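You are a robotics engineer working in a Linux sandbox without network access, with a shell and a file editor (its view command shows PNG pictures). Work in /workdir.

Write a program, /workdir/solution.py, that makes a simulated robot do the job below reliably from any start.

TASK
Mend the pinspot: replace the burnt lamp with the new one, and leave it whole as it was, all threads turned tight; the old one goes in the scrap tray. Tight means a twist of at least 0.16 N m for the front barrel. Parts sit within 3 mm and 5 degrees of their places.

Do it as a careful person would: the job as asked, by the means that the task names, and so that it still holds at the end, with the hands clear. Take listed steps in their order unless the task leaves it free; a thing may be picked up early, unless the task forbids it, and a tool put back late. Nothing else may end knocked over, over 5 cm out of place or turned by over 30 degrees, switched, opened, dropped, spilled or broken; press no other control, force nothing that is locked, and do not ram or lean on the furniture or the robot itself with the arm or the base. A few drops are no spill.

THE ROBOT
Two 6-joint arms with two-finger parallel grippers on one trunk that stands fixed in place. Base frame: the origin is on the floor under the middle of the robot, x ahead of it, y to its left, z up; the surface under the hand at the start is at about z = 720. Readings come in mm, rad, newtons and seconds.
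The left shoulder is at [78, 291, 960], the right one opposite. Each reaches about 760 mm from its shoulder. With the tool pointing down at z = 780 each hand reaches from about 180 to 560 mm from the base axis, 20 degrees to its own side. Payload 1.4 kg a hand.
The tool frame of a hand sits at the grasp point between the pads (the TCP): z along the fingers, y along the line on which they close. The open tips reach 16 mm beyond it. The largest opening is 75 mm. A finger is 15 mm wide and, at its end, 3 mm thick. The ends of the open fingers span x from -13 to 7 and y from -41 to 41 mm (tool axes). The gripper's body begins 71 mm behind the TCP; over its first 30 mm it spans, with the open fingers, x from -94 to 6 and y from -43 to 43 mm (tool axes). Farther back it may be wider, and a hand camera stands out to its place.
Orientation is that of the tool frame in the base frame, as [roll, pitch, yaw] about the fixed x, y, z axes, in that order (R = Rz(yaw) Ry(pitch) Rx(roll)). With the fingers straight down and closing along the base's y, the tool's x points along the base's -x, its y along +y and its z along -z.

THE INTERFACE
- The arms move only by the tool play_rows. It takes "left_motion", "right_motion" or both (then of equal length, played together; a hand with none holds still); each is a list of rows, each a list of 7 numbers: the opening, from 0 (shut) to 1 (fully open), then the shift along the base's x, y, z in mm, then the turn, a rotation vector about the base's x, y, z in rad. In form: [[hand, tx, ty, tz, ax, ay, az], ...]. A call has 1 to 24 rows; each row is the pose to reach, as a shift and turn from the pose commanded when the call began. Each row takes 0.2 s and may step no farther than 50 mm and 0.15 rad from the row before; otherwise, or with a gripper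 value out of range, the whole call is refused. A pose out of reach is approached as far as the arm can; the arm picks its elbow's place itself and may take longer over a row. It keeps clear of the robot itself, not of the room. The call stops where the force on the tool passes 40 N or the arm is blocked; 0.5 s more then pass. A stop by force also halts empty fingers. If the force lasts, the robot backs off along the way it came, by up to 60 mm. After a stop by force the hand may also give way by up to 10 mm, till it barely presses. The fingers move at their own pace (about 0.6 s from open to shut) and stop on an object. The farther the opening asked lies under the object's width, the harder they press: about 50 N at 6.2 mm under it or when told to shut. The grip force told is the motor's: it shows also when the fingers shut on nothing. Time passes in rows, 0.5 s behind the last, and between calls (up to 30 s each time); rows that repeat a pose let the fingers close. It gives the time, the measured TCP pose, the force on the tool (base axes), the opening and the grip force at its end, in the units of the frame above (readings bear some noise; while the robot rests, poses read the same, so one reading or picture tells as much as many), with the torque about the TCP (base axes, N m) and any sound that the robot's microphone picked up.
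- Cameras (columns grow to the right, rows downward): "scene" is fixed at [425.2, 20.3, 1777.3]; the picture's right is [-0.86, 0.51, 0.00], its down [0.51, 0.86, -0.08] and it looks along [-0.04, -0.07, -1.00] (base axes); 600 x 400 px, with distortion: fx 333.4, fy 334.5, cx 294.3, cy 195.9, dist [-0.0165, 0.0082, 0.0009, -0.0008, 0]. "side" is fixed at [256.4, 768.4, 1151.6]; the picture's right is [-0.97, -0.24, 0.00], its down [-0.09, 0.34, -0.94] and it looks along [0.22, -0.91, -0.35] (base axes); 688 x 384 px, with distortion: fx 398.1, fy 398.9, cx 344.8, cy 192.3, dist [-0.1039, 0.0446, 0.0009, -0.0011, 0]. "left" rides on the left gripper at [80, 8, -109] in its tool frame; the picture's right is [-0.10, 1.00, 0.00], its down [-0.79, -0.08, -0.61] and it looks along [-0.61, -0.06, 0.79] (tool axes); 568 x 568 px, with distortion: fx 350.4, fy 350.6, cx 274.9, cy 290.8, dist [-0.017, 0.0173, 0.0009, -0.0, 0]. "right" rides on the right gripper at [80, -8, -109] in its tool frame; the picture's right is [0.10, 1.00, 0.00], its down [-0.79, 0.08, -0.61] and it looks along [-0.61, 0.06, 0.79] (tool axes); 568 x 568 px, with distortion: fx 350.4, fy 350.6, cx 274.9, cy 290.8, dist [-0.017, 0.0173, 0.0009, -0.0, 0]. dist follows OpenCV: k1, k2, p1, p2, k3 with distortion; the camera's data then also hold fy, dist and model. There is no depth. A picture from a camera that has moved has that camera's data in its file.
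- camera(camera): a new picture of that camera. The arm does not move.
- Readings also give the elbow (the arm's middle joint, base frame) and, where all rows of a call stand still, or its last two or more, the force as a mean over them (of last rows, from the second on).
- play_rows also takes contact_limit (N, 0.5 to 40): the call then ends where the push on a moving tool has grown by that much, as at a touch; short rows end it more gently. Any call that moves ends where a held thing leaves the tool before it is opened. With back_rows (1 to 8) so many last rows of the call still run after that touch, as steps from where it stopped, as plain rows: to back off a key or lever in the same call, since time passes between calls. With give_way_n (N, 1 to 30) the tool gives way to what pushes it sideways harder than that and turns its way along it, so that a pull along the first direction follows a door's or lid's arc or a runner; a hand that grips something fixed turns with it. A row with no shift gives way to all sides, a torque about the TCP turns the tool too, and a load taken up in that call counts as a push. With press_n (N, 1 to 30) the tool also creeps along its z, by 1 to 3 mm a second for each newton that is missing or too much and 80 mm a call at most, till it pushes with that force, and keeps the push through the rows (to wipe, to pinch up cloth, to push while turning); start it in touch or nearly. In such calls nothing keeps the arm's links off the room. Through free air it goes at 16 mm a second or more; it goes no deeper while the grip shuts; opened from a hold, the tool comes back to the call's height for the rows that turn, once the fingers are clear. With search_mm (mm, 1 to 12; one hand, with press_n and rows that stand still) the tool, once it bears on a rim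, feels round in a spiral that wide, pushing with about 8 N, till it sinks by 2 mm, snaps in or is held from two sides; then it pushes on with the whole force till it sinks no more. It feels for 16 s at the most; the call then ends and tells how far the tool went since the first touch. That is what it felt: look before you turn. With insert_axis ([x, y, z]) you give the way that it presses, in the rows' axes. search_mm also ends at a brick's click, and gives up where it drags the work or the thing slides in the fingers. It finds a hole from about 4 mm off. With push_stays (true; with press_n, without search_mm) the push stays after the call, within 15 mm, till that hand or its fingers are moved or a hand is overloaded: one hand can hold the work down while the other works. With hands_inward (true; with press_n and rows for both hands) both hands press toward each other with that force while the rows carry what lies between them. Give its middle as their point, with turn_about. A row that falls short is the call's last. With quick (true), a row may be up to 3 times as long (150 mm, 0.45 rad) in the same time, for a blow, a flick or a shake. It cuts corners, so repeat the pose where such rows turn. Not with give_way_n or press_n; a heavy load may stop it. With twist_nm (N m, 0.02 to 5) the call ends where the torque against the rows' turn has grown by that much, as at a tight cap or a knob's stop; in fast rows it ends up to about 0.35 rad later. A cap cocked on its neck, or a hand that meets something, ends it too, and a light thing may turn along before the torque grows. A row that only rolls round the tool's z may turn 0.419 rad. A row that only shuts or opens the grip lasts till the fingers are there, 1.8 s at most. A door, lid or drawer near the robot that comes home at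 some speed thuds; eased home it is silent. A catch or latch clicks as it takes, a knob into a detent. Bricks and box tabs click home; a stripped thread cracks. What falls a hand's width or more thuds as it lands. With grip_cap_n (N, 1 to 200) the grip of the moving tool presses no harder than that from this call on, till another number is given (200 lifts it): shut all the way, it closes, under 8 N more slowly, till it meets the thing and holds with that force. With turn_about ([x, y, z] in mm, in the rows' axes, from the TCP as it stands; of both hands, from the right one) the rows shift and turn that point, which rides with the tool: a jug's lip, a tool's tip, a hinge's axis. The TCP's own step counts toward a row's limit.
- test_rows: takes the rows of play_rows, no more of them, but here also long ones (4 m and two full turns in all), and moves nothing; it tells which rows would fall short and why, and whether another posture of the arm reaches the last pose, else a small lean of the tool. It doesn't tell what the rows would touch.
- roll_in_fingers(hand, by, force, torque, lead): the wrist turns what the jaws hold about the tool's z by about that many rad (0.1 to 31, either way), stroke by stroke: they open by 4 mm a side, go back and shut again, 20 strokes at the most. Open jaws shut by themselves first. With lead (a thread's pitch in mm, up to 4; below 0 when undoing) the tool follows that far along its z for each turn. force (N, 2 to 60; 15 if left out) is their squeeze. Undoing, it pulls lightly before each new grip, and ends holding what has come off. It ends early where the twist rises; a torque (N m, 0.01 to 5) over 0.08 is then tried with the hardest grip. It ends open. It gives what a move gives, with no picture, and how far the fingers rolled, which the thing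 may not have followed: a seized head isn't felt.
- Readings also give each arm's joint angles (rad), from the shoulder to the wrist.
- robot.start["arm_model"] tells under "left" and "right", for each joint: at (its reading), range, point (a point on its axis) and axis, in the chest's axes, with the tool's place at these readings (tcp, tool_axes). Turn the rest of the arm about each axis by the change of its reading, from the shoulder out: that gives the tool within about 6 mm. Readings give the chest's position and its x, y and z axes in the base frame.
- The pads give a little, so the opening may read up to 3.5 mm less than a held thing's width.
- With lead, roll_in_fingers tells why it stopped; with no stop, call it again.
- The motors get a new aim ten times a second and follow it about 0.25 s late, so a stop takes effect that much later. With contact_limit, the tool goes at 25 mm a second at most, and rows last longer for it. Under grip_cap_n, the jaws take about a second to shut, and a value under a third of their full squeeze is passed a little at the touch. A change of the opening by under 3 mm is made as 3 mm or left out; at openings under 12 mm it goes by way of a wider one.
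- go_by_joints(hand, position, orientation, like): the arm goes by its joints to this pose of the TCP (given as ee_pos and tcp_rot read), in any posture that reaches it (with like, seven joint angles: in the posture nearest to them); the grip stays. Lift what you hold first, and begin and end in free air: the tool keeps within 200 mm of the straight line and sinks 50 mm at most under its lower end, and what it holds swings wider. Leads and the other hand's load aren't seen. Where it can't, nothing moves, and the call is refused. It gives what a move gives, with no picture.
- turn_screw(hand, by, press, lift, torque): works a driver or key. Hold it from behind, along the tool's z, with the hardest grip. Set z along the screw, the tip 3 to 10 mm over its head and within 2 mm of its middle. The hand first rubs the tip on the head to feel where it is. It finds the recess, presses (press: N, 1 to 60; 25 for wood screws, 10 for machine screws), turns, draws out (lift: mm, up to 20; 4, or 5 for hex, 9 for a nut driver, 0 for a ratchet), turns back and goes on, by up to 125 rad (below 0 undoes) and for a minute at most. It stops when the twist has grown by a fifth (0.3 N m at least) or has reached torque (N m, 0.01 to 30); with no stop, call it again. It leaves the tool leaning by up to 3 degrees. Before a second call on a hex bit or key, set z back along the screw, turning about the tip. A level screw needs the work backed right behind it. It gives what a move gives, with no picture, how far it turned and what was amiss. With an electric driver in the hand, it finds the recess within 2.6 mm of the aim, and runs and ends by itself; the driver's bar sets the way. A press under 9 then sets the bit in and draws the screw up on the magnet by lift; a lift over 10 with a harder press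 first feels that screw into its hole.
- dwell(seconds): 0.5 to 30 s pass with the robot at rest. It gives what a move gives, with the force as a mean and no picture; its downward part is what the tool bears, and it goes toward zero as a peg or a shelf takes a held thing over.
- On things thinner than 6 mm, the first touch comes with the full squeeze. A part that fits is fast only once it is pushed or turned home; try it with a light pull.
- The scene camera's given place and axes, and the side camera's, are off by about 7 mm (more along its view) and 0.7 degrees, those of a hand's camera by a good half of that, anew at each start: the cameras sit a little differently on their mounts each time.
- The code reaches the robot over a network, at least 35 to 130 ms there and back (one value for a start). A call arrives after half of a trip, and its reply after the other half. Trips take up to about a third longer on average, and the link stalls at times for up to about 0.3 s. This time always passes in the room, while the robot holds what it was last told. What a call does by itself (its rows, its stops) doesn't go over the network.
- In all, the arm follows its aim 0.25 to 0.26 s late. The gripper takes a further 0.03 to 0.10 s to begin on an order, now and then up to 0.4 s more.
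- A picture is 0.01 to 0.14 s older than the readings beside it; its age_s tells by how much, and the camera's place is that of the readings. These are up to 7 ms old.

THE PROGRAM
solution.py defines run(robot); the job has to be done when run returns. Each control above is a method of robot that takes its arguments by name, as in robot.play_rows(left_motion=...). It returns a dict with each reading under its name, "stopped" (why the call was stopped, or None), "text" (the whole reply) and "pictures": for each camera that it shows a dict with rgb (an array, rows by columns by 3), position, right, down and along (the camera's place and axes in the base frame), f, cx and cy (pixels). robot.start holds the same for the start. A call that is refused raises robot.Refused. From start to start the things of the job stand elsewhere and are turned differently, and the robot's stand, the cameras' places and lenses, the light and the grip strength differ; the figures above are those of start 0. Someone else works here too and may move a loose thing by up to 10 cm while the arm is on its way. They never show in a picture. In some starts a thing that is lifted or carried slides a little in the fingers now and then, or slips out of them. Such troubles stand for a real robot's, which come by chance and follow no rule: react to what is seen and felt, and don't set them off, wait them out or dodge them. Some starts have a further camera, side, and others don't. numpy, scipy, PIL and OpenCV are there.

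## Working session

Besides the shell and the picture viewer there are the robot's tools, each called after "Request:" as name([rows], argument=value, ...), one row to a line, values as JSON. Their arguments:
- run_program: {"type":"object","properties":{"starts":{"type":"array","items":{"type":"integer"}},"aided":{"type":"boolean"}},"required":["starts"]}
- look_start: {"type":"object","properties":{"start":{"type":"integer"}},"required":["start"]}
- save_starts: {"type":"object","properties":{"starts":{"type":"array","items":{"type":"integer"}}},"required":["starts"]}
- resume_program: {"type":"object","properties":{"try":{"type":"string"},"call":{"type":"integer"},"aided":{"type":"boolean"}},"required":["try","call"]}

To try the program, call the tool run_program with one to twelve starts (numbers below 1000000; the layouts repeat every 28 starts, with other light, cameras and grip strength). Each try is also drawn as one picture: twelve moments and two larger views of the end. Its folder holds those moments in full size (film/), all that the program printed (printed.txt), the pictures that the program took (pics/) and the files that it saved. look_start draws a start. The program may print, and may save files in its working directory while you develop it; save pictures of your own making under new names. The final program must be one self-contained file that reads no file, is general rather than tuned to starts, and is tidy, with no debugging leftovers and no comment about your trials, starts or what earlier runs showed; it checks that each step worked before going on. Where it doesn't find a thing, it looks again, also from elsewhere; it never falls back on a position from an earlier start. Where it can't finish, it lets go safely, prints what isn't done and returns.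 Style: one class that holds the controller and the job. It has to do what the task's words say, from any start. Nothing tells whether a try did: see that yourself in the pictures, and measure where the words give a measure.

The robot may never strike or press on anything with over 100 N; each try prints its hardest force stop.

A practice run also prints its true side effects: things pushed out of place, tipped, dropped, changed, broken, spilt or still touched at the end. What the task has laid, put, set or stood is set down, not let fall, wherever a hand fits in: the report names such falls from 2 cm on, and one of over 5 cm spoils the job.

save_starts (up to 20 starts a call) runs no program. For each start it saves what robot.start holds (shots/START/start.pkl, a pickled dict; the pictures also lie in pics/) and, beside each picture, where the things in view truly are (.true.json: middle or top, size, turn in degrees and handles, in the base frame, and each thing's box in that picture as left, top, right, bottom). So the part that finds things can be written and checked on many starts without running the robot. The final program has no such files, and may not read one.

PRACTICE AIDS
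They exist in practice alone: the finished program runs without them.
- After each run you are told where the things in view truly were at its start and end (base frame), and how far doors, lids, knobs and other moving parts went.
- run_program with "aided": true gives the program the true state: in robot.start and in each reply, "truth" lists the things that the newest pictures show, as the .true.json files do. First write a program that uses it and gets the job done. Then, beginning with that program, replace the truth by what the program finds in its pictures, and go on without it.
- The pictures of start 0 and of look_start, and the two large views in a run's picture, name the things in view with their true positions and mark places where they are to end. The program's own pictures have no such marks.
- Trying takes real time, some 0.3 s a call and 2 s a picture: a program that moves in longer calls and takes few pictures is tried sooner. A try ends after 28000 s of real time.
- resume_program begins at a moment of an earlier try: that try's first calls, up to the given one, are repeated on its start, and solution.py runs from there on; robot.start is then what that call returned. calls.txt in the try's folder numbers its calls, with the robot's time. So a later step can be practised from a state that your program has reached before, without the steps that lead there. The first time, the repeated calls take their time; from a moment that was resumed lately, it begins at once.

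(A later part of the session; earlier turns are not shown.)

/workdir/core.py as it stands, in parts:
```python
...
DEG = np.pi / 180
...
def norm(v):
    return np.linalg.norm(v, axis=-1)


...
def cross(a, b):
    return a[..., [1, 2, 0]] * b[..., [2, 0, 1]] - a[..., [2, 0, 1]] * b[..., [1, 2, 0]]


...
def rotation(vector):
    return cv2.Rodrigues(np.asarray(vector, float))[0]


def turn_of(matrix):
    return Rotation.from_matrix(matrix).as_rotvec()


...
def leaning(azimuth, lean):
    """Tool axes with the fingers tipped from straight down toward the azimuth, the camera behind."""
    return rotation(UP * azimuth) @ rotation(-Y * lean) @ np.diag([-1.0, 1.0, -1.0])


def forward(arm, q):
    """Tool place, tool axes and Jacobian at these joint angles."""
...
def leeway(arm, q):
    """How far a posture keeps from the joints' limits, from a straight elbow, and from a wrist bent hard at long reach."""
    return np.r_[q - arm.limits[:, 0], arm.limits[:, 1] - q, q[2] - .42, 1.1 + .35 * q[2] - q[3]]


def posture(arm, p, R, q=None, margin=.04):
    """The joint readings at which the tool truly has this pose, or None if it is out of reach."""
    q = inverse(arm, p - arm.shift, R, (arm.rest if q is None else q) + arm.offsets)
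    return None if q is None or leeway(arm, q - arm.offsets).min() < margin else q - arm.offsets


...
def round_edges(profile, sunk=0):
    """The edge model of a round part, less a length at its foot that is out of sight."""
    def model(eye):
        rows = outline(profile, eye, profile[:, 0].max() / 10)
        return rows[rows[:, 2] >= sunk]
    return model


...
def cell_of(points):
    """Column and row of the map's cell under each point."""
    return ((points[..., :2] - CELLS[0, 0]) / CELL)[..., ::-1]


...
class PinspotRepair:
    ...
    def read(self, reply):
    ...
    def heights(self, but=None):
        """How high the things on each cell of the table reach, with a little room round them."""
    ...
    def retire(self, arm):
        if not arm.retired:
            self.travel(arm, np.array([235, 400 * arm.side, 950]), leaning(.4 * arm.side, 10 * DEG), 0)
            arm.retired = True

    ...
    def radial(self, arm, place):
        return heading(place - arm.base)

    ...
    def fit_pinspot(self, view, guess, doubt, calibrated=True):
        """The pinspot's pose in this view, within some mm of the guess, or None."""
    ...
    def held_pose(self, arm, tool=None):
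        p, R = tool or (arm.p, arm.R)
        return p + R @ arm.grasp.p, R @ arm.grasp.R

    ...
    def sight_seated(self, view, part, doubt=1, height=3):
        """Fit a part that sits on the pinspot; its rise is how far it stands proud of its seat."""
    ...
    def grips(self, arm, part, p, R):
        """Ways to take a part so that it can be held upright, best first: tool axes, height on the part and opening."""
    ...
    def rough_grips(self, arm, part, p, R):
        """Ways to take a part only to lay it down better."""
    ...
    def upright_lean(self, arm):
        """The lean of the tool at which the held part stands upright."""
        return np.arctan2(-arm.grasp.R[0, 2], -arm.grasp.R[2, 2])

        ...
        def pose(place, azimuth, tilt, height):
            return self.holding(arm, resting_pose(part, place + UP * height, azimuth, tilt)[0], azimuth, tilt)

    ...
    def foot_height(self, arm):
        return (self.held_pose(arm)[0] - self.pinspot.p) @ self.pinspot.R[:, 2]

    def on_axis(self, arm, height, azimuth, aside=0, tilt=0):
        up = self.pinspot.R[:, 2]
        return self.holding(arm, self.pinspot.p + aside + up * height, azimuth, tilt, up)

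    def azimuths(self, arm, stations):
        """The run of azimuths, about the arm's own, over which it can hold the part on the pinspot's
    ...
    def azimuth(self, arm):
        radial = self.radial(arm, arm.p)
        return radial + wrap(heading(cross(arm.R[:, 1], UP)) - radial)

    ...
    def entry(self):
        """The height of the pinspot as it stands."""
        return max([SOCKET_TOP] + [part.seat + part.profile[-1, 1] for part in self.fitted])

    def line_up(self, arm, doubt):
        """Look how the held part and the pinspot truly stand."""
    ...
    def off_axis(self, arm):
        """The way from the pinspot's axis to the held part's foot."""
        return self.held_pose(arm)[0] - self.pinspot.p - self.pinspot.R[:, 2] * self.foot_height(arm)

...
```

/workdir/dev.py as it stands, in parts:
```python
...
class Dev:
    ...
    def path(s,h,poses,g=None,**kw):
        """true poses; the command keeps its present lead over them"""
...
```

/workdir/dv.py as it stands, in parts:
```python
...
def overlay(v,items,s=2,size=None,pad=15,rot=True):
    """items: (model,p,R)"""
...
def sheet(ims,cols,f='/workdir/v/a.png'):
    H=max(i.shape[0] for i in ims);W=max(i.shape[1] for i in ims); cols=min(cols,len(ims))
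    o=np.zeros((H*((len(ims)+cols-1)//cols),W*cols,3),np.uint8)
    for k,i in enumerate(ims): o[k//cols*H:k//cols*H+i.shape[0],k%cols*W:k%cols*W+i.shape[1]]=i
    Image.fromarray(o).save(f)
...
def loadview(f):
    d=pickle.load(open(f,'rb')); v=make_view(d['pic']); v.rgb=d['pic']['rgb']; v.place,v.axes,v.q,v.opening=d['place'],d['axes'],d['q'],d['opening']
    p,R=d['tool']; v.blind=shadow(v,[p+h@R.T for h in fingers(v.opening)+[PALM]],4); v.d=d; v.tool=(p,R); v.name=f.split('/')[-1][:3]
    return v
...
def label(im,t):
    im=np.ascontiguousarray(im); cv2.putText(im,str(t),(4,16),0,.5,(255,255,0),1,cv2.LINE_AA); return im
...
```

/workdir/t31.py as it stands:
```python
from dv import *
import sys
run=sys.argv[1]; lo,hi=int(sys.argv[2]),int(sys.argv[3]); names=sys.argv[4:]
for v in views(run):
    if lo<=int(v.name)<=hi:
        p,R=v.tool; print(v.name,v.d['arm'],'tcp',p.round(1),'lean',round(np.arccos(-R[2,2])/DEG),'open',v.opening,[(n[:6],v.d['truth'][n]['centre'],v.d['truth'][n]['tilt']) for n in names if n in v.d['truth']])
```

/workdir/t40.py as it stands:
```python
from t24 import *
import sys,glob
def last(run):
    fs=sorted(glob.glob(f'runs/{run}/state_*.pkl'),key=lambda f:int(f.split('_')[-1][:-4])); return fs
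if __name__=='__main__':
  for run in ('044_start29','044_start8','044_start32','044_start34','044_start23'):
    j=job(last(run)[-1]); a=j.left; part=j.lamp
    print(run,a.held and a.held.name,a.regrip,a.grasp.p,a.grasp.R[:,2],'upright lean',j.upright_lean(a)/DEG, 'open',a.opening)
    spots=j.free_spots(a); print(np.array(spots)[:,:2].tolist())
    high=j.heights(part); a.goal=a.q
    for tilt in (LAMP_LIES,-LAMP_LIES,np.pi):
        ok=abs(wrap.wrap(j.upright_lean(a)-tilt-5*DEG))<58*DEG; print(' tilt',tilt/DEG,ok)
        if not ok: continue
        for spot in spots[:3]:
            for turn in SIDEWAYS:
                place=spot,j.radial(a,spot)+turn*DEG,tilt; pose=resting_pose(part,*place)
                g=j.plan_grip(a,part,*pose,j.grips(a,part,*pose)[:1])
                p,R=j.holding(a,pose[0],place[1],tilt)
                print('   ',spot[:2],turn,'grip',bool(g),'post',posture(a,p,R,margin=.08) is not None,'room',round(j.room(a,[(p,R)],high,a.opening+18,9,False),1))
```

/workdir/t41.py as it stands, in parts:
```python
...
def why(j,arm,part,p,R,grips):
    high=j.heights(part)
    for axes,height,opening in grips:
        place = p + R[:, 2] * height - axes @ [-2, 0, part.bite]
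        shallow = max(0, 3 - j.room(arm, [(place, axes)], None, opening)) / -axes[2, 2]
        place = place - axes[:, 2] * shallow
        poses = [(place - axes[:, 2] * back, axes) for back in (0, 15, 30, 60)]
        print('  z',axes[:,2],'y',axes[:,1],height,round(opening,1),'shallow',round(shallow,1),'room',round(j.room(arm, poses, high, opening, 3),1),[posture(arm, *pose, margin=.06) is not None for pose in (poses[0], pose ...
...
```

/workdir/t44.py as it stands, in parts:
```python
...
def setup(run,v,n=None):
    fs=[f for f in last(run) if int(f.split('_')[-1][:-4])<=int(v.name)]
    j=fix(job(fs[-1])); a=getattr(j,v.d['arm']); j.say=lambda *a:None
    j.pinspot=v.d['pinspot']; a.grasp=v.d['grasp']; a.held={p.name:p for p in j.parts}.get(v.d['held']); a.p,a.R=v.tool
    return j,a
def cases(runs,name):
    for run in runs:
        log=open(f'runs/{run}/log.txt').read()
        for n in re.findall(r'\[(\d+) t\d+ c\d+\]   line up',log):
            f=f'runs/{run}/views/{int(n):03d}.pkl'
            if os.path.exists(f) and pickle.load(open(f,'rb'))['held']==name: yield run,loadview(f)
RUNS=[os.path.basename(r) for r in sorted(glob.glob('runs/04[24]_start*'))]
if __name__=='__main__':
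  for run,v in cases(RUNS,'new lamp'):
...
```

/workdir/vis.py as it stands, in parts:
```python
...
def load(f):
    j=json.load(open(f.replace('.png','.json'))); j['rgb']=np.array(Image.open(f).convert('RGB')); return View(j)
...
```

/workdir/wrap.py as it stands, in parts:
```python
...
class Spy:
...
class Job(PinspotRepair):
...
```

```bash
cd /workdir; grep -A75 "held \['new lamp', None\]" runs/047_start38/log.txt | cut -c1-165 | head -90
```

```text
[231 t481 c24] state [] held ['new lamp', None] scrapped True tight False
[237 t494 c25]   side 0.89 201 [-0.8  0.6 -1. ]
[237 t494 c25]   grasp 0.66 [31.  -0.5 29.6] [-43.6   0.4 -37.2]
[237 t494 c25]   line up [ -3.3   5.2 110.1] pin 0.77 79 [407.5  25.7 720.3] [ 0.2 -0.2]
[240 t497 c25]   side 0.92 207 [-0.4  0.6 -1.1]
[240 t497 c26]   grasp 0.74 [29.7 -0.6 29.1] [-41.5   1.1 -39.5]
[240 t497 c26]   line up [ 2.6 -1.7 99.8] pin 0.75 77 [407.1  25.7 720.4] [ 0.2 -0.1]
[242 t502 c26]     lower 8.6 lag 1.0 drift [ 0.2 -0.4] [ 1.4 -1.9  1.1]
[243 t503 c26]     lower 4.9 lag 2.2 drift [ 1.1 -0.1] [-0.6  0.   0.3]
[244 t505 c26]     lower 4.8 lag 3.1 drift [ 1.1 -0.1] [-0.8 -0.3  0.8]
[245 t506 c26]     lower 1.9 lag 1.2 drift [-0.6  0.2] [ 0.6 -0.3 -0.3]
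[246 t507 c26]     lower -2.4 lag 2.0 drift [ 1.  -0.5] [-0.1  0.3  0.8]
[247 t509 c26]     lower -4.8 lag 4.5 drift [ 1.2 -0.7] [-0.3  0.6  3. ]
[248 t511 c26]     lower -9.0 lag 6.4 drift [-0.4 -0.1] [-0.5  0.5  4.7]
     249 heard snap
[249 t513 c26]     lower -14.6 lag 6.8 drift [0.3 0.5] [-3.6  1.8  7.3]
[250 t515 c26]     lower -14.9 lag 12.5 drift [ 0.2 -0.4] [-5.4  4.1 10.4]
[253 t516 c26]   side 0.95 176 [ 0.2  0.4 -1.6]
[253 t516 c26]   grasp 0.84 [34.  -0.7 24.6] [-48.4   0.8 -30.7]
[253 t516 c26]   line up [-4.9  3.  61.1] pin 0.97 99 [406.6  25.7 720.7] [ 0.3 -0.3]
      255 TRUTH pinspot body [405.0, 30.0, 758.0] -> [390.0, 40.0, 758.0] tilt 0
[257 t521 c26]   side 0.93 180 [-1.3 -0.1 -2.6]
[257 t521 c27]   grasp 0.76 [32.3 -0.6 27.2] [-45.4   0.8 -34.9]
[257 t521 c27]   line up [-1.6  0.1 60.6] pin 0.82 78 [393.5  36.4 722.3] [-0.2 -0.1]
      258 TRUTH pinspot body [390.0, 40.0, 758.0] -> [366.0, 58.0, 761.0] tilt 2
      259 TRUTH pinspot body [366.0, 58.0, 761.0] -> [383.0, 46.0, 766.0] tilt 1
      260 TRUTH pinspot body [383.0, 46.0, 766.0] -> [393.0, 38.0, 771.0] tilt 2
[261 t531 c27]     lower -2.2 lag 1.7 drift [-1.1 -0.2] [  1.   -1.1 -16.2]
[262 t533 c27]     lower -4.5 lag 4.4 drift [-1.6  0.2] [  0.3   0.7 -15.9]
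[263 t535 c27]     lower -11.9 lag 3.1 drift [ 6.8 -1.1] [  2.1  -1.1 -13.6]
[264 t537 c27]     lower -12.1 lag 8.8 drift [11.9 -1.6] [  1.9  -1.2 -12.2]
Setback: the left arm was stopped in row 6 (left hand): the arm was blocked; the commanded pose is now the measured one.
      267 TRUTH pinspot body [400.0, 33.0, 758.0] -> [393.0, 40.0, 758.0] tilt 0
      268 TRUTH pinspot body [393.0, 40.0, 758.0] -> [357.0, 66.0, 758.0] tilt 0
[269 t545 c27]   grasp 0.57 [33.4 -0.7 26.3] [-53.1   1.  -21.5]
[269 t545 c27]   lifted -14.1
      270 TRUTH pinspot body [357.0, 66.0, 758.0] -> [370.0, 57.0, 758.0] tilt 0
Setback: the left arm was stopped in row 13 (left hand): the arm was blocked; the commanded pose is now the measured one.
[274 t555 c28]   grasp 0.47 [36.7 -0.8 21.2] [-51.2   1.  -25.7]
[274 t555 c28]   lifted -15.0
[276 t558 c28]   grasp 0.41 [35.  -0.8 24.5] [-48.7   0.9 -30.1]
[276 t558 c28]   lifted -14.0
Setback: the left arm was stopped in row 12 (left hand): the arm was blocked; the commanded pose is now the measured one.
      281 TRUTH pinspot body [369.0, 57.0, 758.0] -> [275.0, 124.0, 832.0] tilt 11
      283 TRUTH pinspot body [275.0, 124.0, 832.0] -> [274.0, 41.0, 851.0] tilt 5
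      285 TRUTH pinspot body [274.0, 41.0, 851.0] -> [351.0, 150.0, 861.0] tilt 9
      287 TRUTH pinspot body [351.0, 150.0, 861.0] -> [288.0, 146.0, 902.0] tilt 12
      289 TRUTH pinspot body [288.0, 146.0, 902.0] -> [231.0, 319.0, 905.0] tilt 11
      291 TRUTH pinspot body [231.0, 319.0, 905.0] -> [416.0, 294.0, 875.0] tilt 7
      293 TRUTH pinspot body [416.0, 294.0, 875.0] -> [438.0, 110.0, 881.0] tilt 7
      295 TRUTH pinspot body [438.0, 110.0, 881.0] -> [286.0, -9.0, 888.0] tilt 6
      297 TRUTH pinspot body [286.0, -9.0, 888.0] -> [268.0, 226.0, 914.0] tilt 4
      298 TRUTH pinspot body [268.0, 226.0, 914.0] -> [258.0, 457.0, 911.0] tilt 5
      300 TRUTH pinspot body [258.0, 457.0, 911.0] -> [156.0, 247.0, 910.0] tilt 11
Setback: the pinspot is nowhere in sight.
      302 TRUTH pinspot body [156.0, 247.0, 910.0] -> [153.0, 243.0, 918.0] tilt 11
      303 TRUTH pinspot body [153.0, 243.0, 918.0] -> [285.0, 127.0, 844.0] tilt 5
      305 TRUTH pinspot body [284.0, 127.0, 842.0] -> [279.0, 41.0, 839.0] tilt 9
      307 TRUTH pinspot body [278.0, 41.0, 839.0] -> [355.0, 141.0, 857.0] tilt 13
      309 TRUTH pinspot body [355.0, 141.0, 857.0] -> [290.0, 141.0, 900.0] tilt 4
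      311 TRUTH pinspot body [290.0, 141.0, 900.0] -> [236.0, 313.0, 904.0] tilt 6
      313 TRUTH pinspot body [236.0, 313.0, 904.0] -> [413.0, 294.0, 874.0] tilt 7
      315 TRUTH pinspot body [413.0, 294.0, 874.0] -> [439.0, 105.0, 879.0] tilt 7
      317 TRUTH pinspot body [439.0, 105.0, 879.0] -> [284.0, -8.0, 889.0] tilt 5
      319 TRUTH pinspot body [284.0, -8.0, 889.0] -> [268.0, 225.0, 913.0] tilt 4
      320 TRUTH pinspot body [268.0, 225.0, 913.0] -> [257.0, 452.0, 909.0] tilt 7
      322 TRUTH pinspot body [257.0, 452.0, 909.0] -> [160.0, 226.0, 908.0] tilt 8
Setback: the pinspot is nowhere in sight.
      325 TRUTH pinspot body [158.0, 228.0, 914.0] -> [281.0, 126.0, 846.0] tilt 2
      327 TRUTH pinspot body [284.0, 124.0, 846.0] -> [275.0, 42.0, 836.0] tilt 5
      329 TRUTH pinspot body [275.0, 42.0, 836.0] -> [350.0, 145.0, 856.0] tilt 10
      331 TRUTH pinspot body [350.0, 145.0, 856.0] -> [289.0, 144.0, 901.0] tilt 7
      333 TRUTH pinspot body [289.0, 144.0, 901.0] -> [233.0, 314.0, 902.0] tilt 8
      335 TRUTH pinspot body [233.0, 314.0, 902.0] -> [412.0, 296.0, 875.0] tilt 8
      337 TRUTH pinspot body [412.0, 296.0, 875.0] -> [438.0, 105.0, 878.0] tilt 8
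      339 TRUTH pinspot body [438.0, 105.0, 878.0] -> [280.0, -7.0, 885.0] tilt 6
```

```bash
cd /workdir; cat > t49.py <<'EOF'
from t44 import *
import sys
def replay(run,n):
    """line_up at call n (side view), left view n-1"""
    vs=loadview(f'runs/{run}/views/{n:03d}.pkl'); v=loadview(f'runs/{run}/views/{n-1:03d}.pkl')
    j,a=setup(run,v); a.opening=v.opening; j.look=lambda arm:v if arm is a else vs
    sv=[]; f=j.side_view; j.side_view=lambda arm:(sv.append(f(arm)),sv[-1])[1]
    g0=j.held_pose(a); j.line_up(a,1); return j,a,v,sv[-1],g0
if __name__=='__main__':
  ims=[]
  for run,n in (('047_start38',253),('047_start38',240)):
    j,a,v,s,g0=replay(run,n); sunk=j.entry()+2-j.foot_height(a)
    for w in (v,s): ims.append(label(overlay(w,[(round_edges(LAMP,sunk),*j.held_pose(a))],3,320,25),run[-2:]+' '+w.name))
  v=loadview('runs/047_start36/views/'+re.findall(r'\[(\d+) t\d+ c\d+\]   seated',open('runs/047_start36/log.txt').read())[0]+'.pkl'); j,a=setup('047_start36',v); j.fitted=[j.lamp]
  j.pinspot=j.fit_pinspot(v,j.pinspot,4) or j.pinspot; f=j.sight_seated(v,j.lamp); print(f.score,v.d['truth']['new lamp'])
  ims.append(label(overlay(v,[(round_edges(LAMP,17),f.p,f.R)],3,320,25),'36 '+v.name))
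  sheet(ims,4)
  for run in sorted(glob.glob('runs/047*')):
    run=run[5:]
    for n in re.findall(r'\[(\d+) t\d+ c\d+\]   side',open(f'runs/{run}/log.txt').read())[:5]:
        if run=='047_start38' and int(n)>253: continue
        j,a,v,s,g0=replay(run,int(n)); p,R=j.held_pose(a); T=v.d['truth']; e=(p+R[:,2]*23.35-j.pinspot.p-j.pinspot.R[:,2]*38)-(np.array(T['new lamp']['centre'])-T['pinspot body']['centre'])
        print(run,n,'lean',round(j.upright_lean(a)/DEG),'h',round(j.foot_height(a)-75.6),'err',e@rotation(UP*j.azimuth(a)),'tilt',round(np.arccos(R[2,2])/DEG,1),T['new lamp']['tilt'],'off',norm(j.off_axis(a)).round(1))
EOF
python3 t49.py
```

```text
0.24675324675324675 {'name': 'new lamp', 'centre': [455.0, 30.0, 804.0], 'size': [34.0, 34.0, 47.0], 'yaw': 172.0, 'tilt': 0, 'foot_top_z': [780.0, 827.0]}
047_start23 260 lean 61 h 37 err [ 0.2 -0.2 -0.4] tilt 1.3 1 off 5.1
047_start23 263 lean 62 h 15 err [ 0.2 -0.5 -0.3] tilt 2.3 1 off 1.6
047_start23 272 lean 60 h 10 err [-0.8 -0.5  0.4] tilt 1.0 1 off 2.8
047_start23 286 lean 56 h -14 err [-1.7 -1.  -0.6] tilt 6.2 0 off 1.6
047_start29 260 lean 47 h 30 err [ 0.5 -0.3  0.4] tilt 0.6 2 off 6.2
047_start29 263 lean 45 h 24 err [-0.3  0.2  0.3] tilt 2.6 1 off 0.7
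047_start29 275 lean 45 h -13 err [ 0.   0.3 -0.3] tilt 1.0 4 off 0.9
047_start33 247 lean 60 h 35 err [-0.2  0.1  0.2] tilt 0.3 1 off 6.4
047_start33 250 lean 60 h 17 err [-0.2 -0.1 -0.3] tilt 0.4 1 off 2.3
047_start33 264 lean 64 h -15 err [-0.6  0.1 -0.6] tilt 3.5 2 off 0.7
047_start34 258 lean 48 h 29 err [-0.1  0.6  0.3] tilt 0.6 1 off 7.0
047_start34 261 lean 47 h 21 err [0.  0.2 0.2] tilt 0.6 1 off 1.7
047_start34 273 lean 45 h -14 err [ 0.3 -0.5 -0.1] tilt 1.8 1 off 1.6
047_start36 262 lean 47 h 34 err [ 0.3 -0.2  0.7] tilt 0.9 2 off 3.1
047_start36 265 lean 48 h 25 err [-0.3  0.2  0.8] tilt 0.1 1 off 2.7
047_start36 276 lean 46 h -15 err [-0.7  0.1 -0. ] tilt 1.3 1 off 0.4
047_start37 241 lean 49 h 32 err [ 0.2 -0.3 -0.2] tilt 1.4 2 off 2.9
047_start37 244 lean 48 h 23 err [-0.2 -0.5  0.6] tilt 0.1 1 off 1.8
047_start37 256 lean 51 h -14 err [-0.2 -0.5 -0.5] tilt 2.1 1 off 0.5
047_start38 237 lean 50 h 34 err [ 0.9  0.2 -1.2] tilt 2.5 2 off 6.8
047_start38 240 lean 46 h 23 err [-0.4 -0.2  0.3] tilt 3.7 2 off 2.6
047_start38 253 lean 57 h -15 err [-1.5 -0.1 -0.6] tilt 11.1 0 off 6.2
047_start39 274 lean 47 h 29 err [-0.4 -0.5  0.8] tilt 0.5 2 off 5.6
047_start39 277 lean 49 h 22 err [ 0.8  0.  -1. ] tilt 2.6 2 off 0.6
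047_start39 289 lean 46 h -14 err [ 1.1 -0.4 -0.4] tilt 3.8 1 off 2.4
047_start41 245 lean 48 h 32 err [0.2 0.3 0.4] tilt 0.7 2 off 6.2
047_start41 248 lean 48 h 21 err [0.1 0.5 0.3] tilt 1.0 2 off 2.1
047_start41 262 lean 45 h -14 err [ 0.9  0.  -0.1] tilt 2.6 2 off 2.5
047_start42 243 lean 47 h 33 err [0.5 0.1 0.6] tilt 0.6 2 off 7.2
047_start42 246 lean 48 h 23 err [ 0.3  0.4 -0. ] tilt 0.5 1 off 1.3
047_start42 257 lean 57 h -13 err [-3.1  0.2  0.2] tilt 8.9 1 off 5.4
047_start42 261 lean 48 h 11 err [ 0.2  0.4 -0.9] tilt 8.3 7 off 3.4
047_start42 275 lean 48 h -13 err [-2.7 -0.3  0.5] tilt 0.8 0 off 1.9
```

View /workdir/v/a.png

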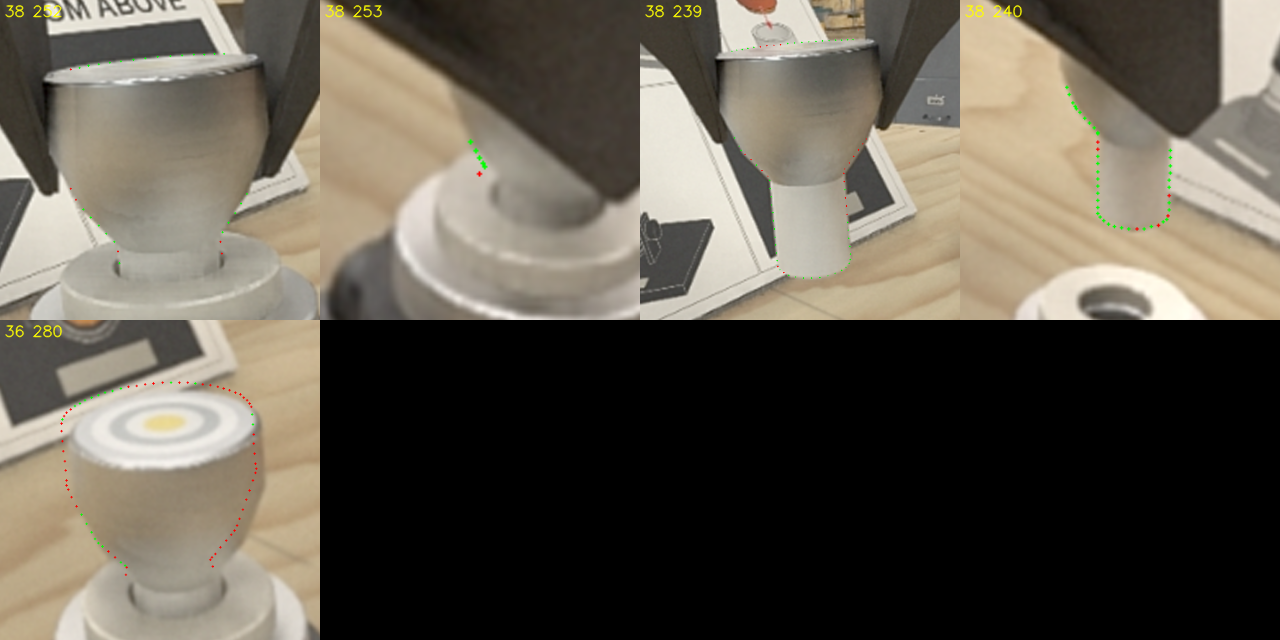

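```bash
cd /workdir; grep -B7 -A8 -m1 "thud" runs/047_start32/log.txt | cut -c1-165; echo; grep -B7 -A8 -m1 "thud" runs/047_start37/log.txt | cut -c1-165;  grep -A30 "state \['new lamp'\]" runs/047_start37/log.txt | tail -24 | cut -c1-165; python3 t31.py 047_start32 170 190 'lens tube' 'amber filter lens'; python3 t31.py 047_start37 172 190 'lens tube' 'amber filter lens'; sed -n 174,184p runs/047_start32/calls.txt | tr '\n' ';'
```

```text
[162 t318 c19]   lifted 30.7
[162 t318 c19] state ['burnt lamp', 'lens tube'] held [None, 'front barrel'] scrapped False tight False
[165 t326 c19]   grasp 0.82 [24.1  0.1 49.4] [-23.6   0.1 -52.2]
[171 t336 c20] state ['burnt lamp', 'lens tube'] held [None, None] scrapped False tight False
[180 t354 c20]   grasp 0.92 [10.4  0.1 24.6] [-24.4   0.3 -51.9]
[180 t354 c20]   lifted 23.8
[180 t354 c20] state ['burnt lamp'] held [None, 'lens tube'] scrapped False tight False
     181 heard thud
[182 t360 c21]   grasp 0.68 [-3.9  0.3 11. ] [ -9.4   0.3 -56.5]
[188 t372 c21] state ['burnt lamp'] held [None, None] scrapped False tight False
Setback: the lens tube is nowhere in sight.
Setback: the lens tube is nowhere in sight.
Setback: the lens tube is nowhere in sight.
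Setback: the lens tube is nowhere in sight.
Setback: the lens tube is nowhere in sight.
Setback: the lens tube is nowhere in sight.

[160 t319 c18] state ['burnt lamp', 'lens tube'] held [None, 'front barrel'] scrapped False tight False
[162 t325 c19]   grasp 0.93 [24.   0.5 47.3] [-23.2  -0.4 -52.4]
[168 t336 c19] state ['burnt lamp', 'lens tube'] held [None, None] scrapped False tight False
[177 t353 c20]   grasp 0.84 [10.6  0.3 25.4] [-24.6   0.  -51.7]
[177 t353 c20]   lifted 24.3
[177 t353 c20] state ['burnt lamp'] held [None, 'lens tube'] scrapped False tight False
[179 t357 c20]   grasp 0.94 [10.6  0.4 25.1] [-24.3  -0.  -51.9]
     183 heard thud
[185 t366 c20] state ['burnt lamp'] held [None, None] scrapped False tight False
[199 t401 c21]   hold [-32, 34, 13] -60 45 [-2.4  0.6 -3.3] [-0.5  1.1 11. ]
[200 t404 c21]   unplug 4.0 0.6 [-0.8 -0.7 -2.5] 33.2
[201 t406 c21]   unplug 6.5 1.0 [-0.1 -0.8 -4.9] 33.2
[202 t408 c21]   unplug 9.0 1.4 [-2.6 -0.8 -8.9] 33.2
     203 heard pop
[203 t410 c21]   unplug 11.5 43.1 [0.2 1.4 0. ] 33.2
[208 t420 c21]   grasp 0.89 [29.7  0.6 34.9] [-39.1  -0.5 -41.9]
[296 t586 c31] state ['new lamp'] held [None, None] scrapped True tight False
Setback: the fingers did not close on the lens tube.
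Setback: the right arm has no clear way to [ 225. -136.  801.].
      326 TRUTH lens tube [244.0, -105.0, 747.0] -> [251.0, -98.0, 747.0] tilt 0
      326 TRUTH amber filter lens [244.0, -104.0, 778.0] -> [252.0, -98.0, 778.0] tilt 0
Setback: the fingers did not close on the lens tube.
Setback: the right arm has no clear way to [ 228. -131.  801.].
Setback: the lens tube is not where it was.
[341 t654 c34] state ['new lamp'] held [None, None] scrapped True tight False
Setback: the lens tube is not where it was.
[350 t668 c35] state ['new lamp'] held [None, None] scrapped True tight False
Setback: the lens tube is not where it was.
[359 t682 c37] state ['new lamp'] held [None, None] scrapped True tight False
Setback: the lens tube is not where it was.
[368 t697 c38] state ['new lamp'] held [None, None] scrapped True tight False
Setback: the lens tube is not where it was.
[377 t712 c39] state ['new lamp'] held [None, None] scrapped True tight False
Setback: the lens tube is not where it was.
      386 TRUTH lens tube [251.0, -98.0, 747.0] -> [255.0, -79.0, 751.0] tilt 9
      386 TRUTH amber filter lens [252.0, -98.0, 778.0] -> [253.0, -74.0, 781.0] tilt 9
      387 TRUTH lens tube [255.0, -79.0, 751.0] -> [241.0, -67.0, 747.0] tilt 0
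      387 TRUTH amber filter lens [253.0, -74.0, 781.0] -> [240.0, -66.0, 778.0] tilt 0
Setback: the right arm was stopped in row 13 (right hand): the force on the tool passed its limit at 43 N (the readings are from after the stop); the commanded pose 
Not done: putting the lens tube back, screwing the front barrel on tight.
171 right tcp [ 423.5 -157.8  827.3] lean 25 open 73.3 [('lens t', [356.0, 31.0, 817.0], 0), ('amber ', [356.0, 32.0, 848.0], 0)]
173 right tcp [337.4   7.2 878.4] lean 25 open 73.3 [('lens t', [356.0, 31.0, 817.0], 0), ('amber ', [356.0, 32.0, 848.0], 0)]
180 right tcp [353.9  26.3 877.2] lean 24 open 43.6 [('lens t', [354.0, 29.0, 878.0], 1), ('amber ', [355.0, 31.0, 908.0], 1)]
182 right tcp [ 461.3 -263.9  798. ] lean 26 open 43.6 [('lens t', [391.0, -112.0, 743.0], 90), ('amber ', [468.0, -257.0, 798.0], 5)]
188 right tcp [ 446.3 -266.3  789.4] lean 9 open 61.6 [('lens t', [391.0, -112.0, 743.0], 90), ('amber ', [461.0, -258.0, 730.0], 0)]
190 right tcp [ 296.1 -153.6  953.8] lean 10 open 61.6 [('lens t', [391.0, -112.0, 743.0], 90), ('amber ', [461.0, -258.0, 730.0], 0)]
177 right tcp [357.   23.4 878.9] lean 24 open 43.2 [('lens t', [354.0, 30.0, 879.0], 0), ('amber ', [354.0, 31.0, 909.0], 0)]
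179 right tcp [ 245.1 -117.9  803.9] lean 26 open 43.2 [('lens t', [243.0, -112.0, 806.0], 1), ('amber ', [243.0, -112.0, 836.0], 1)]
185 right tcp [ 234.4 -125.5  918.9] lean 27 open 61.3 [('lens t', [240.0, -111.0, 747.0], 0), ('amber ', [241.0, -110.0, 778.0], 0)]
187 right tcp [343.4 -10.6 877.5] lean 33 open 75.1 [('lens t', [240.0, -111.0, 747.0], 0), ('amber ', [241.0, -110.0, 778.0], 0)]
174 343.4 s play_rows;175 344.7 s play_rows;176 347.5 s play_rows;177 349.7 s play_rows;178 350.9 s play_rows;179 354.3 s play_rows;180 354.3 s camera;181 360.4 s play_rows;182 360.4 s camera;183 363.5 s play_rows;184 366.6 s play_rows;
```

```bash
cd /workdir; grep -B4 -A12 -m1 "does not reach" runs/047_start23/log.txt | cut -c1-165; grep -B5 -A7 -m1 "not where" runs/047_start42/log.txt | cut -c1-165; cat > t50.py <<'EOF'
from t41 import *
j=fix(job(last('047_start40')[-1])); a=j.left; part=j.lamp
p,R=part.pose.p,part.pose.R; print(p,R[:,2],j.radial(a,p)/DEG,a.offsets/DEG,a.shift)
why(j,a,part,p,R,j.grips(a,part,p,R)[:3]+[g for g in j.rough_grips(a,part,p,R)[:56] if g[0][:,1]@cross(UP,R[:,2])>0 and g[0][:,2]@R[:,2]>-.1])
EOF
python3 t50.py
```

```text
[330 t665 c31]     lower -36.2 lag 15.8 drift [ 0.7 -0.3] [ 0.7 -0.1  2.4]
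[334 t670 c31]   seated 0.61 91 1.7 0.58
[334 t670 c31] state ['new lamp', 'lens tube'] held [None, None] scrapped True tight False
[344 t690 c32] state ['new lamp', 'lens tube'] held [None, 'front barrel'] scrapped True tight False
Setback: the right arm does not reach the pinspot.
[349 t699 c33]   grasp 0.7 [27.8  0.3 52.2] [-29.9  -0.  -48.9]
[355 t710 c33] state ['new lamp', 'lens tube'] held [None, None] scrapped True tight False
[365 t728 c34] state ['new lamp', 'lens tube'] held [None, 'front barrel'] scrapped True tight False
Setback: the right arm does not reach the pinspot.
[370 t737 c35]   grasp 0.83 [29.4  0.2 52.2] [-29.9   0.  -48.9]
[376 t748 c35] state ['new lamp', 'lens tube'] held [None, None] scrapped True tight False
[387 t768 c36] state ['new lamp', 'lens tube'] held [None, 'front barrel'] scrapped True tight False
Setback: the right arm does not reach the pinspot.
[392 t776 c37]   grasp 0.8 [30.9  0.1 52.8] [-30.    0.1 -48.8]
[398 t787 c37] state ['new lamp', 'lens tube'] held [None, None] scrapped True tight False
[405 t801 c37] state ['new lamp', 'lens tube'] held [None, 'front barrel'] scrapped True tight False
Setback: the right arm does not reach the pinspot.
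[289 t573 c29]   plug 13.5 57.0 [ 0.   0.8 12.9] 33.4 False
[290 t574 c29]   plug 16.0 56.6 [ 0.  -0.3 16.5] 33.4 False
     291 heard snap
[291 t576 c29]   plug 18.5 55.2 [-2.5  1.1 18.4] 33.4 True
[294 t583 c29] state ['new lamp'] held [None, None] scrapped True tight False
Setback: the lens tube is not where it was.
[304 t602 c30] state ['new lamp'] held [None, None] scrapped True tight False
[311 t617 c31] state ['new lamp'] held [None, 'lens tube'] scrapped True tight False
[313 t621 c31]   grasp 0.84 [11.7  0.2 24.7] [-24.9   0.3 -51.6]
[313 t621 c31]   line up [  4.   -0.4 143.8] pin 0.82 103 [404.7  40.2 719.8] [0.  0.1]
[315 t624 c32]   grasp 0.76 [11.7  0.2 24.9] [-25.    0.2 -51.5]
[315 t624 c32]   line up [  0.2   0.9 127.3] pin 0.75 105 [404.9  40.2 720. ] [0.1 0.1]
[318 t629 c32]     lower 12.1 lag 4.1 drift [1.7 0.4] [ 1.1  0.3 -1. ]
[634.9 141.3 724.2] [-0.9  0.4  0.3] -15.437267761970435 [ 0.5  0.2  0.   1.6 -0.8 -0.2] [ 0.  0. -1.]
  z [ 0.4 -0.2 -0.9] y [-0.4 -0.9  0. ] 41 52.1 shallow 0.3 room 3.0 [False, False, False]
  z [ 0.3 -0.1 -0.9] y [-0.4 -0.9  0. ] 41 52.1 shallow 0.1 room 3.0 [False, False, False]
  z [ 0.2 -0.1 -1. ] y [-0.4 -0.9  0. ] 41 52.1 shallow 0.0 room 3.2 [False, False, False]
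  z [-0.2  0.1 -1. ] y [-0.4 -0.9  0. ] 41 52.1 shallow 1.0 room 1.6 [False, False, False]
  z [-0.5  0.2 -0.9] y [-0.4 -0.9  0. ] 41 52.1 shallow 1.9 room -66.8 [False, False, False]
  z [-0.3 -0.1 -0.9] y [-0.3 -0.9  0.2] 41 52.1 shallow 7.2 room -8.6 [False, False, False]
  z [-0.5 -0.  -0.8] y [-0.3 -0.9  0.2] 41 52.1 shallow 8.8 room -96.8 [False, False, False]
  z [-0.1  0.3 -0.9] y [-0.4 -0.9 -0.2] 41 52.1 shallow 7.2 room 3.0 [False, False, False]
  z [-0.4  0.4 -0.8] y [-0.4 -0.9 -0.2] 41 52.1 shallow 8.8 room -41.9 [False, False, False]
  z [-0.4 -0.3 -0.9] y [-0.2 -0.9  0.4] 41 52.1 shallow 12.6 room -10.6 [False, False, False]
  z [-0.6 -0.2 -0.8] y [-0.2 -0.9  0.4] 41 52.1 shallow 14.9 room -109.5 [False, False, False]
  z [-0.   0.5 -0.9] y [-0.4 -0.8 -0.4] 41 52.1 shallow 12.6 room 3.0 [False, False, False]
  z [-0.3  0.6 -0.8] y [-0.4 -0.8 -0.4] 41 52.1 shallow 14.9 room -29.6 [False, False, False]
  z [-0.4 -0.5 -0.8] y [-0.2 -0.8  0.6] 41 52.1 shallow 18.7 room -2.8 [False, False, False]
  z [-0.6 -0.4 -0.7] y [-0.2 -0.8  0.6] 41 52.1 shallow 22.3 room -105.6 [False, False, False]
  z [ 0.   0.6 -0.8] y [-0.4 -0.7 -0.6] 41 52.1 shallow 18.7 room 3.0 [False, False, False]
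  z [-0.2  0.7 -0.7] y [-0.4 -0.7 -0.6] 41 52.1 shallow 22.3 room -10.4 [False, False, False]
```

```bash
cd /workdir; cat > t50.py <<'EOF'
from t41 import *
j=fix(job(last('047_start40')[-1])); a=j.left; part=j.lamp
p,R=part.pose.p,part.pose.R
why(j,a,part,p,R,[g for g in j.rough_grips(a,part,p,R)[:8] if g[0][1,1]>0])
print(j.heights(part)[int(cell_of(p)[1])-15:int(cell_of(p)[1])+20:2,int(cell_of(p)[0])-14:int(cell_of(p)[0])+20:2].astype(int))
j=fix(job('runs/047_start23/state_344.pkl')); a=j.right; part=j.barrel; e=j.entry(); print(j.upright_lean(a)/DEG,j.pinspot.p,a.offsets/DEG,a.shift,e)
for st in ((52,0),(e+32,0),(e+9,-8*DEG),(e+9,8*DEG),(e+18,0)):
    print(st,(np.array(j.azimuths(a,[st]))-j.radial(a,j.pinspot.p))/DEG)
    q=posture(a,*j.on_axis(a,st[0],j.radial(a,j.pinspot.p),0,st[1]),margin=-1); print('   ',leeway(a,q).round(2).tolist())
EOF
python3 t50.py
```

```text
  z [ 0.  0. -1.] y [0.4 0.9 0. ] 41 52.1 shallow 0.0 room 3.6 [False, False, False]
  z [ 0.2 -0.1 -1. ] y [0.4 0.9 0. ] 41 52.1 shallow 1.0 room 3.0 [False, True, False]
  z [-0.2  0.1 -1. ] y [0.4 0.9 0. ] 41 52.1 shallow 0.0 room 3.2 [False, False, False]
  z [ 0.5 -0.2 -0.9] y [0.4 0.9 0. ] 41 52.1 shallow 1.9 room 3.0 [True, True, True]
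[[0 0 0 0 0 0 0 0 0 0 0 0 0 0 0 0 0]
 [0 0 0 0 0 0 0 0 0 0 0 0 0 0 0 0 0]
 [0 0 0 0 0 0 0 0 0 0 0 0 0 0 0 0 0]
 [0 0 0 0 0 0 0 0 0 0 0 0 0 0 0 0 0]
 [0 0 0 0 0 0 0 0 0 0 0 0 0 0 0 0 0]
 [0 0 0 0 0 0 0 0 0 0 0 0 0 0 0 0 0]
 [0 0 0 0 0 0 0 0 0 0 0 0 0 0 0 0 0]
 [0 0 0 0 0 0 0 0 0 0 0 0 0 0 0 0 0]
 [0 0 0 0 0 0 0 0 0 0 0 0 0 0 0 0 0]
 [0 0 0 0 0 0 0 0 0 0 0 0 0 0 0 0 0]
 [0 0 0 0 0 0 0 0 0 0 0 0 0 0 0 0 0]
 [0 0 0 0 0 0 0 0 0 0 0 0 0 0 0 0 0]
 [0 0 0 0 0 0 0 0 0 0 0 0 0 0 0 0 0]
 [0 0 0 0 0 0 0 0 0 0 0 0 0 0 0 0 0]
 [0 0 0 0 0 0 0 0 0 0 0 0 0 0 0 0 0]
 [0 0 0 0 0 0 0 0 0 0 0 0 0 0 0 0 0]
 [0 0 0 0 0 0 0 0 0 0 0 0 0 0 0 0 0]
 [0 0 0 0 0 0 0 0 0 0 0 0 0 0 0 0 0]]
31.73604916069053 [518.8  30.9 720.6] [ 0.2  0.1 -0.5 -3.  -0.3  1.3] [-1.8 -6.3  0.2] 138.0
(52, 0) [-50. -45. -40. -35. -30. -25. -20. -15. -10.  -5.   0.   5.  10.  15.  20.  25.  30.  35.  40.  45.  50.]
    [3.21, 2.48, 1.06, 2.15, 1.55, 2.04, 2.39, 1.11, 1.96, 0.93, 1.52, 2.08, 0.67, 0.87]
(np.float64(170.0), 0) [-10.  -5.   0.   5.  10.]
    [3.21, 2.5, 0.55, 2.64, 1.55, 2.04, 2.39, 1.09, 2.47, 0.44, 1.52, 2.08, 0.16, 0.2]
(np.float64(147.0), -0.13962634015954636) [-50. -45. -40. -35. -30. -25. -20. -15. -10.  -5.   0.   5.  10.  15.  20.  25.  30.  35.  40.  45.  50.]
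    [3.21, 2.24, 1.17, 2.13, 1.55, 2.04, 2.39, 1.36, 1.85, 0.94, 1.52, 2.08, 0.79, 0.92]
(np.float64(147.0), 0.13962634015954636) []Traceback (most recent call last):
  File "/workdir/t50.py", line 9, in <module>
    q=posture(a,*j.on_axis(a,st[0],j.radial(a,j.pinspot.p),0,st[1]),margin=-1); print('   ',leeway(a,q).round(2).tolist())
                                                                                            ~~~~~~^^^^^
  File "/workdir/core.py", line 102, in leeway
    return np.r_[q - arm.limits[:, 0], arm.limits[:, 1] - q, q[2] - .42, 1.1 + .35 * q[2] - q[3]]
                 ~~^~~~~~~~~~~~~~~~~~
TypeError: unsupported operand type(s) for -: 'NoneType' and 'float'
```

```bash
cd /workdir; cat > solution.py <<'EOF'
import sys; sys.path.insert(0,'/workdir')
from wrap import *
def run(robot):
    sys.stdout=open('log.txt','w',buffering=1)
    s=Job(Spy(robot)); s.retire(s.left); arm=s.right; out=[]
    p0,R0,_=forward(arm,arm.goal)
    for z in (750,850):
      for lean in (0,25,45):
        for y in (-20,-110,-200,-300):
          for turn in (-40,0,40):
            for x in (330,290,250,210):
                p=np.array([x,y,z],float); R=leaning(s.radial(arm,p)+turn*DEG,lean*DEG); q=posture(arm,p,R)
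                if q is None: continue
                o=robot.test_rows(right_motion=[[1.,*(p-p0),*turn_of(R@R0.T)]])
                out.append((p,R,lean,turn,q,o['text']))
    pickle.dump(out,open('probe.pkl','wb'))
EOF
```

```text
(no output)
```

Request:
run_program(starts=[9], aided=true)

```text
start 9: the program ran to its end; ended at 25 s after 271 calls; force stops 0; side effects: none; picture: runs/048_start9/film.png
truly, at the start (base frame, mm): amber filter lens middle [355.0, 30.0, 848.0], turned -90.0 degrees; new lamp middle [497.0, 179.0, 734.0], turned -151.0 degrees; front barrel middle [355.0, 30.0, 826.0], turned -90.0 degrees; scrap tray top [326.0, -274.0, 724.0], turned -113.0 degrees; pinspot body middle [355.0, 30.0, 758.0], turned -90.0 degrees; scrap tray middle [326.0, -274.0, 736.0], turned -113.0 degrees; pinspot leaflet middle [579.0, -105.0, 853.0], turned -82.0 degrees; lamp block middle [378.0, 349.0, 729.0], turned -110.0 degrees
truly, at the end (base frame, mm): amber filter lens middle [355.0, 30.0, 848.0], turned -90.0 degrees; new lamp middle [497.0, 179.0, 734.0], turned -151.0 degrees; front barrel middle [355.0, 30.0, 826.0], turned -90.0 degrees; scrap tray top [326.0, -274.0, 724.0], turned -113.0 degrees; lamp block middle [378.0, 349.0, 729.0], turned -110.0 degrees; pinspot body middle [355.0, 30.0, 758.0], turned -90.0 degrees; scrap tray middle [326.0, -274.0, 736.0], turned -113.0 degrees; pinspot leaflet middle [579.0, -105.0, 853.0], turned -82.0 degrees
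```

```bash
cd /workdir; python3 - <<'EOF'
import pickle,glob,re,collections
o=pickle.load(open(sorted(glob.glob('runs/*_start9/probe.pkl'))[-1],'rb')); print(len(o))
c=collections.Counter(re.sub(r'-?[\d.]+','#',t[-1]) for t in o)
for k,n in c.most_common(8): print(n,k[:400])
EOF
```

```text
270
206 every row is in reach
53 right hand would fall short: row # (row #: the arm would meet the robot's body; short by # mm and # rad; no clear posture reaches the last pose from here; it does with the tool turned by [#, #, #] rad about the base axes)
8 right hand would fall short: row # (row #: the arm would meet the robot's body; short by # mm and # rad; another posture of the arm reaches the last pose)
3 right hand would fall short: row # (row #: the arm would meet the robot's body; short by # mm and # rad; no clear posture reaches the last pose from here)
```

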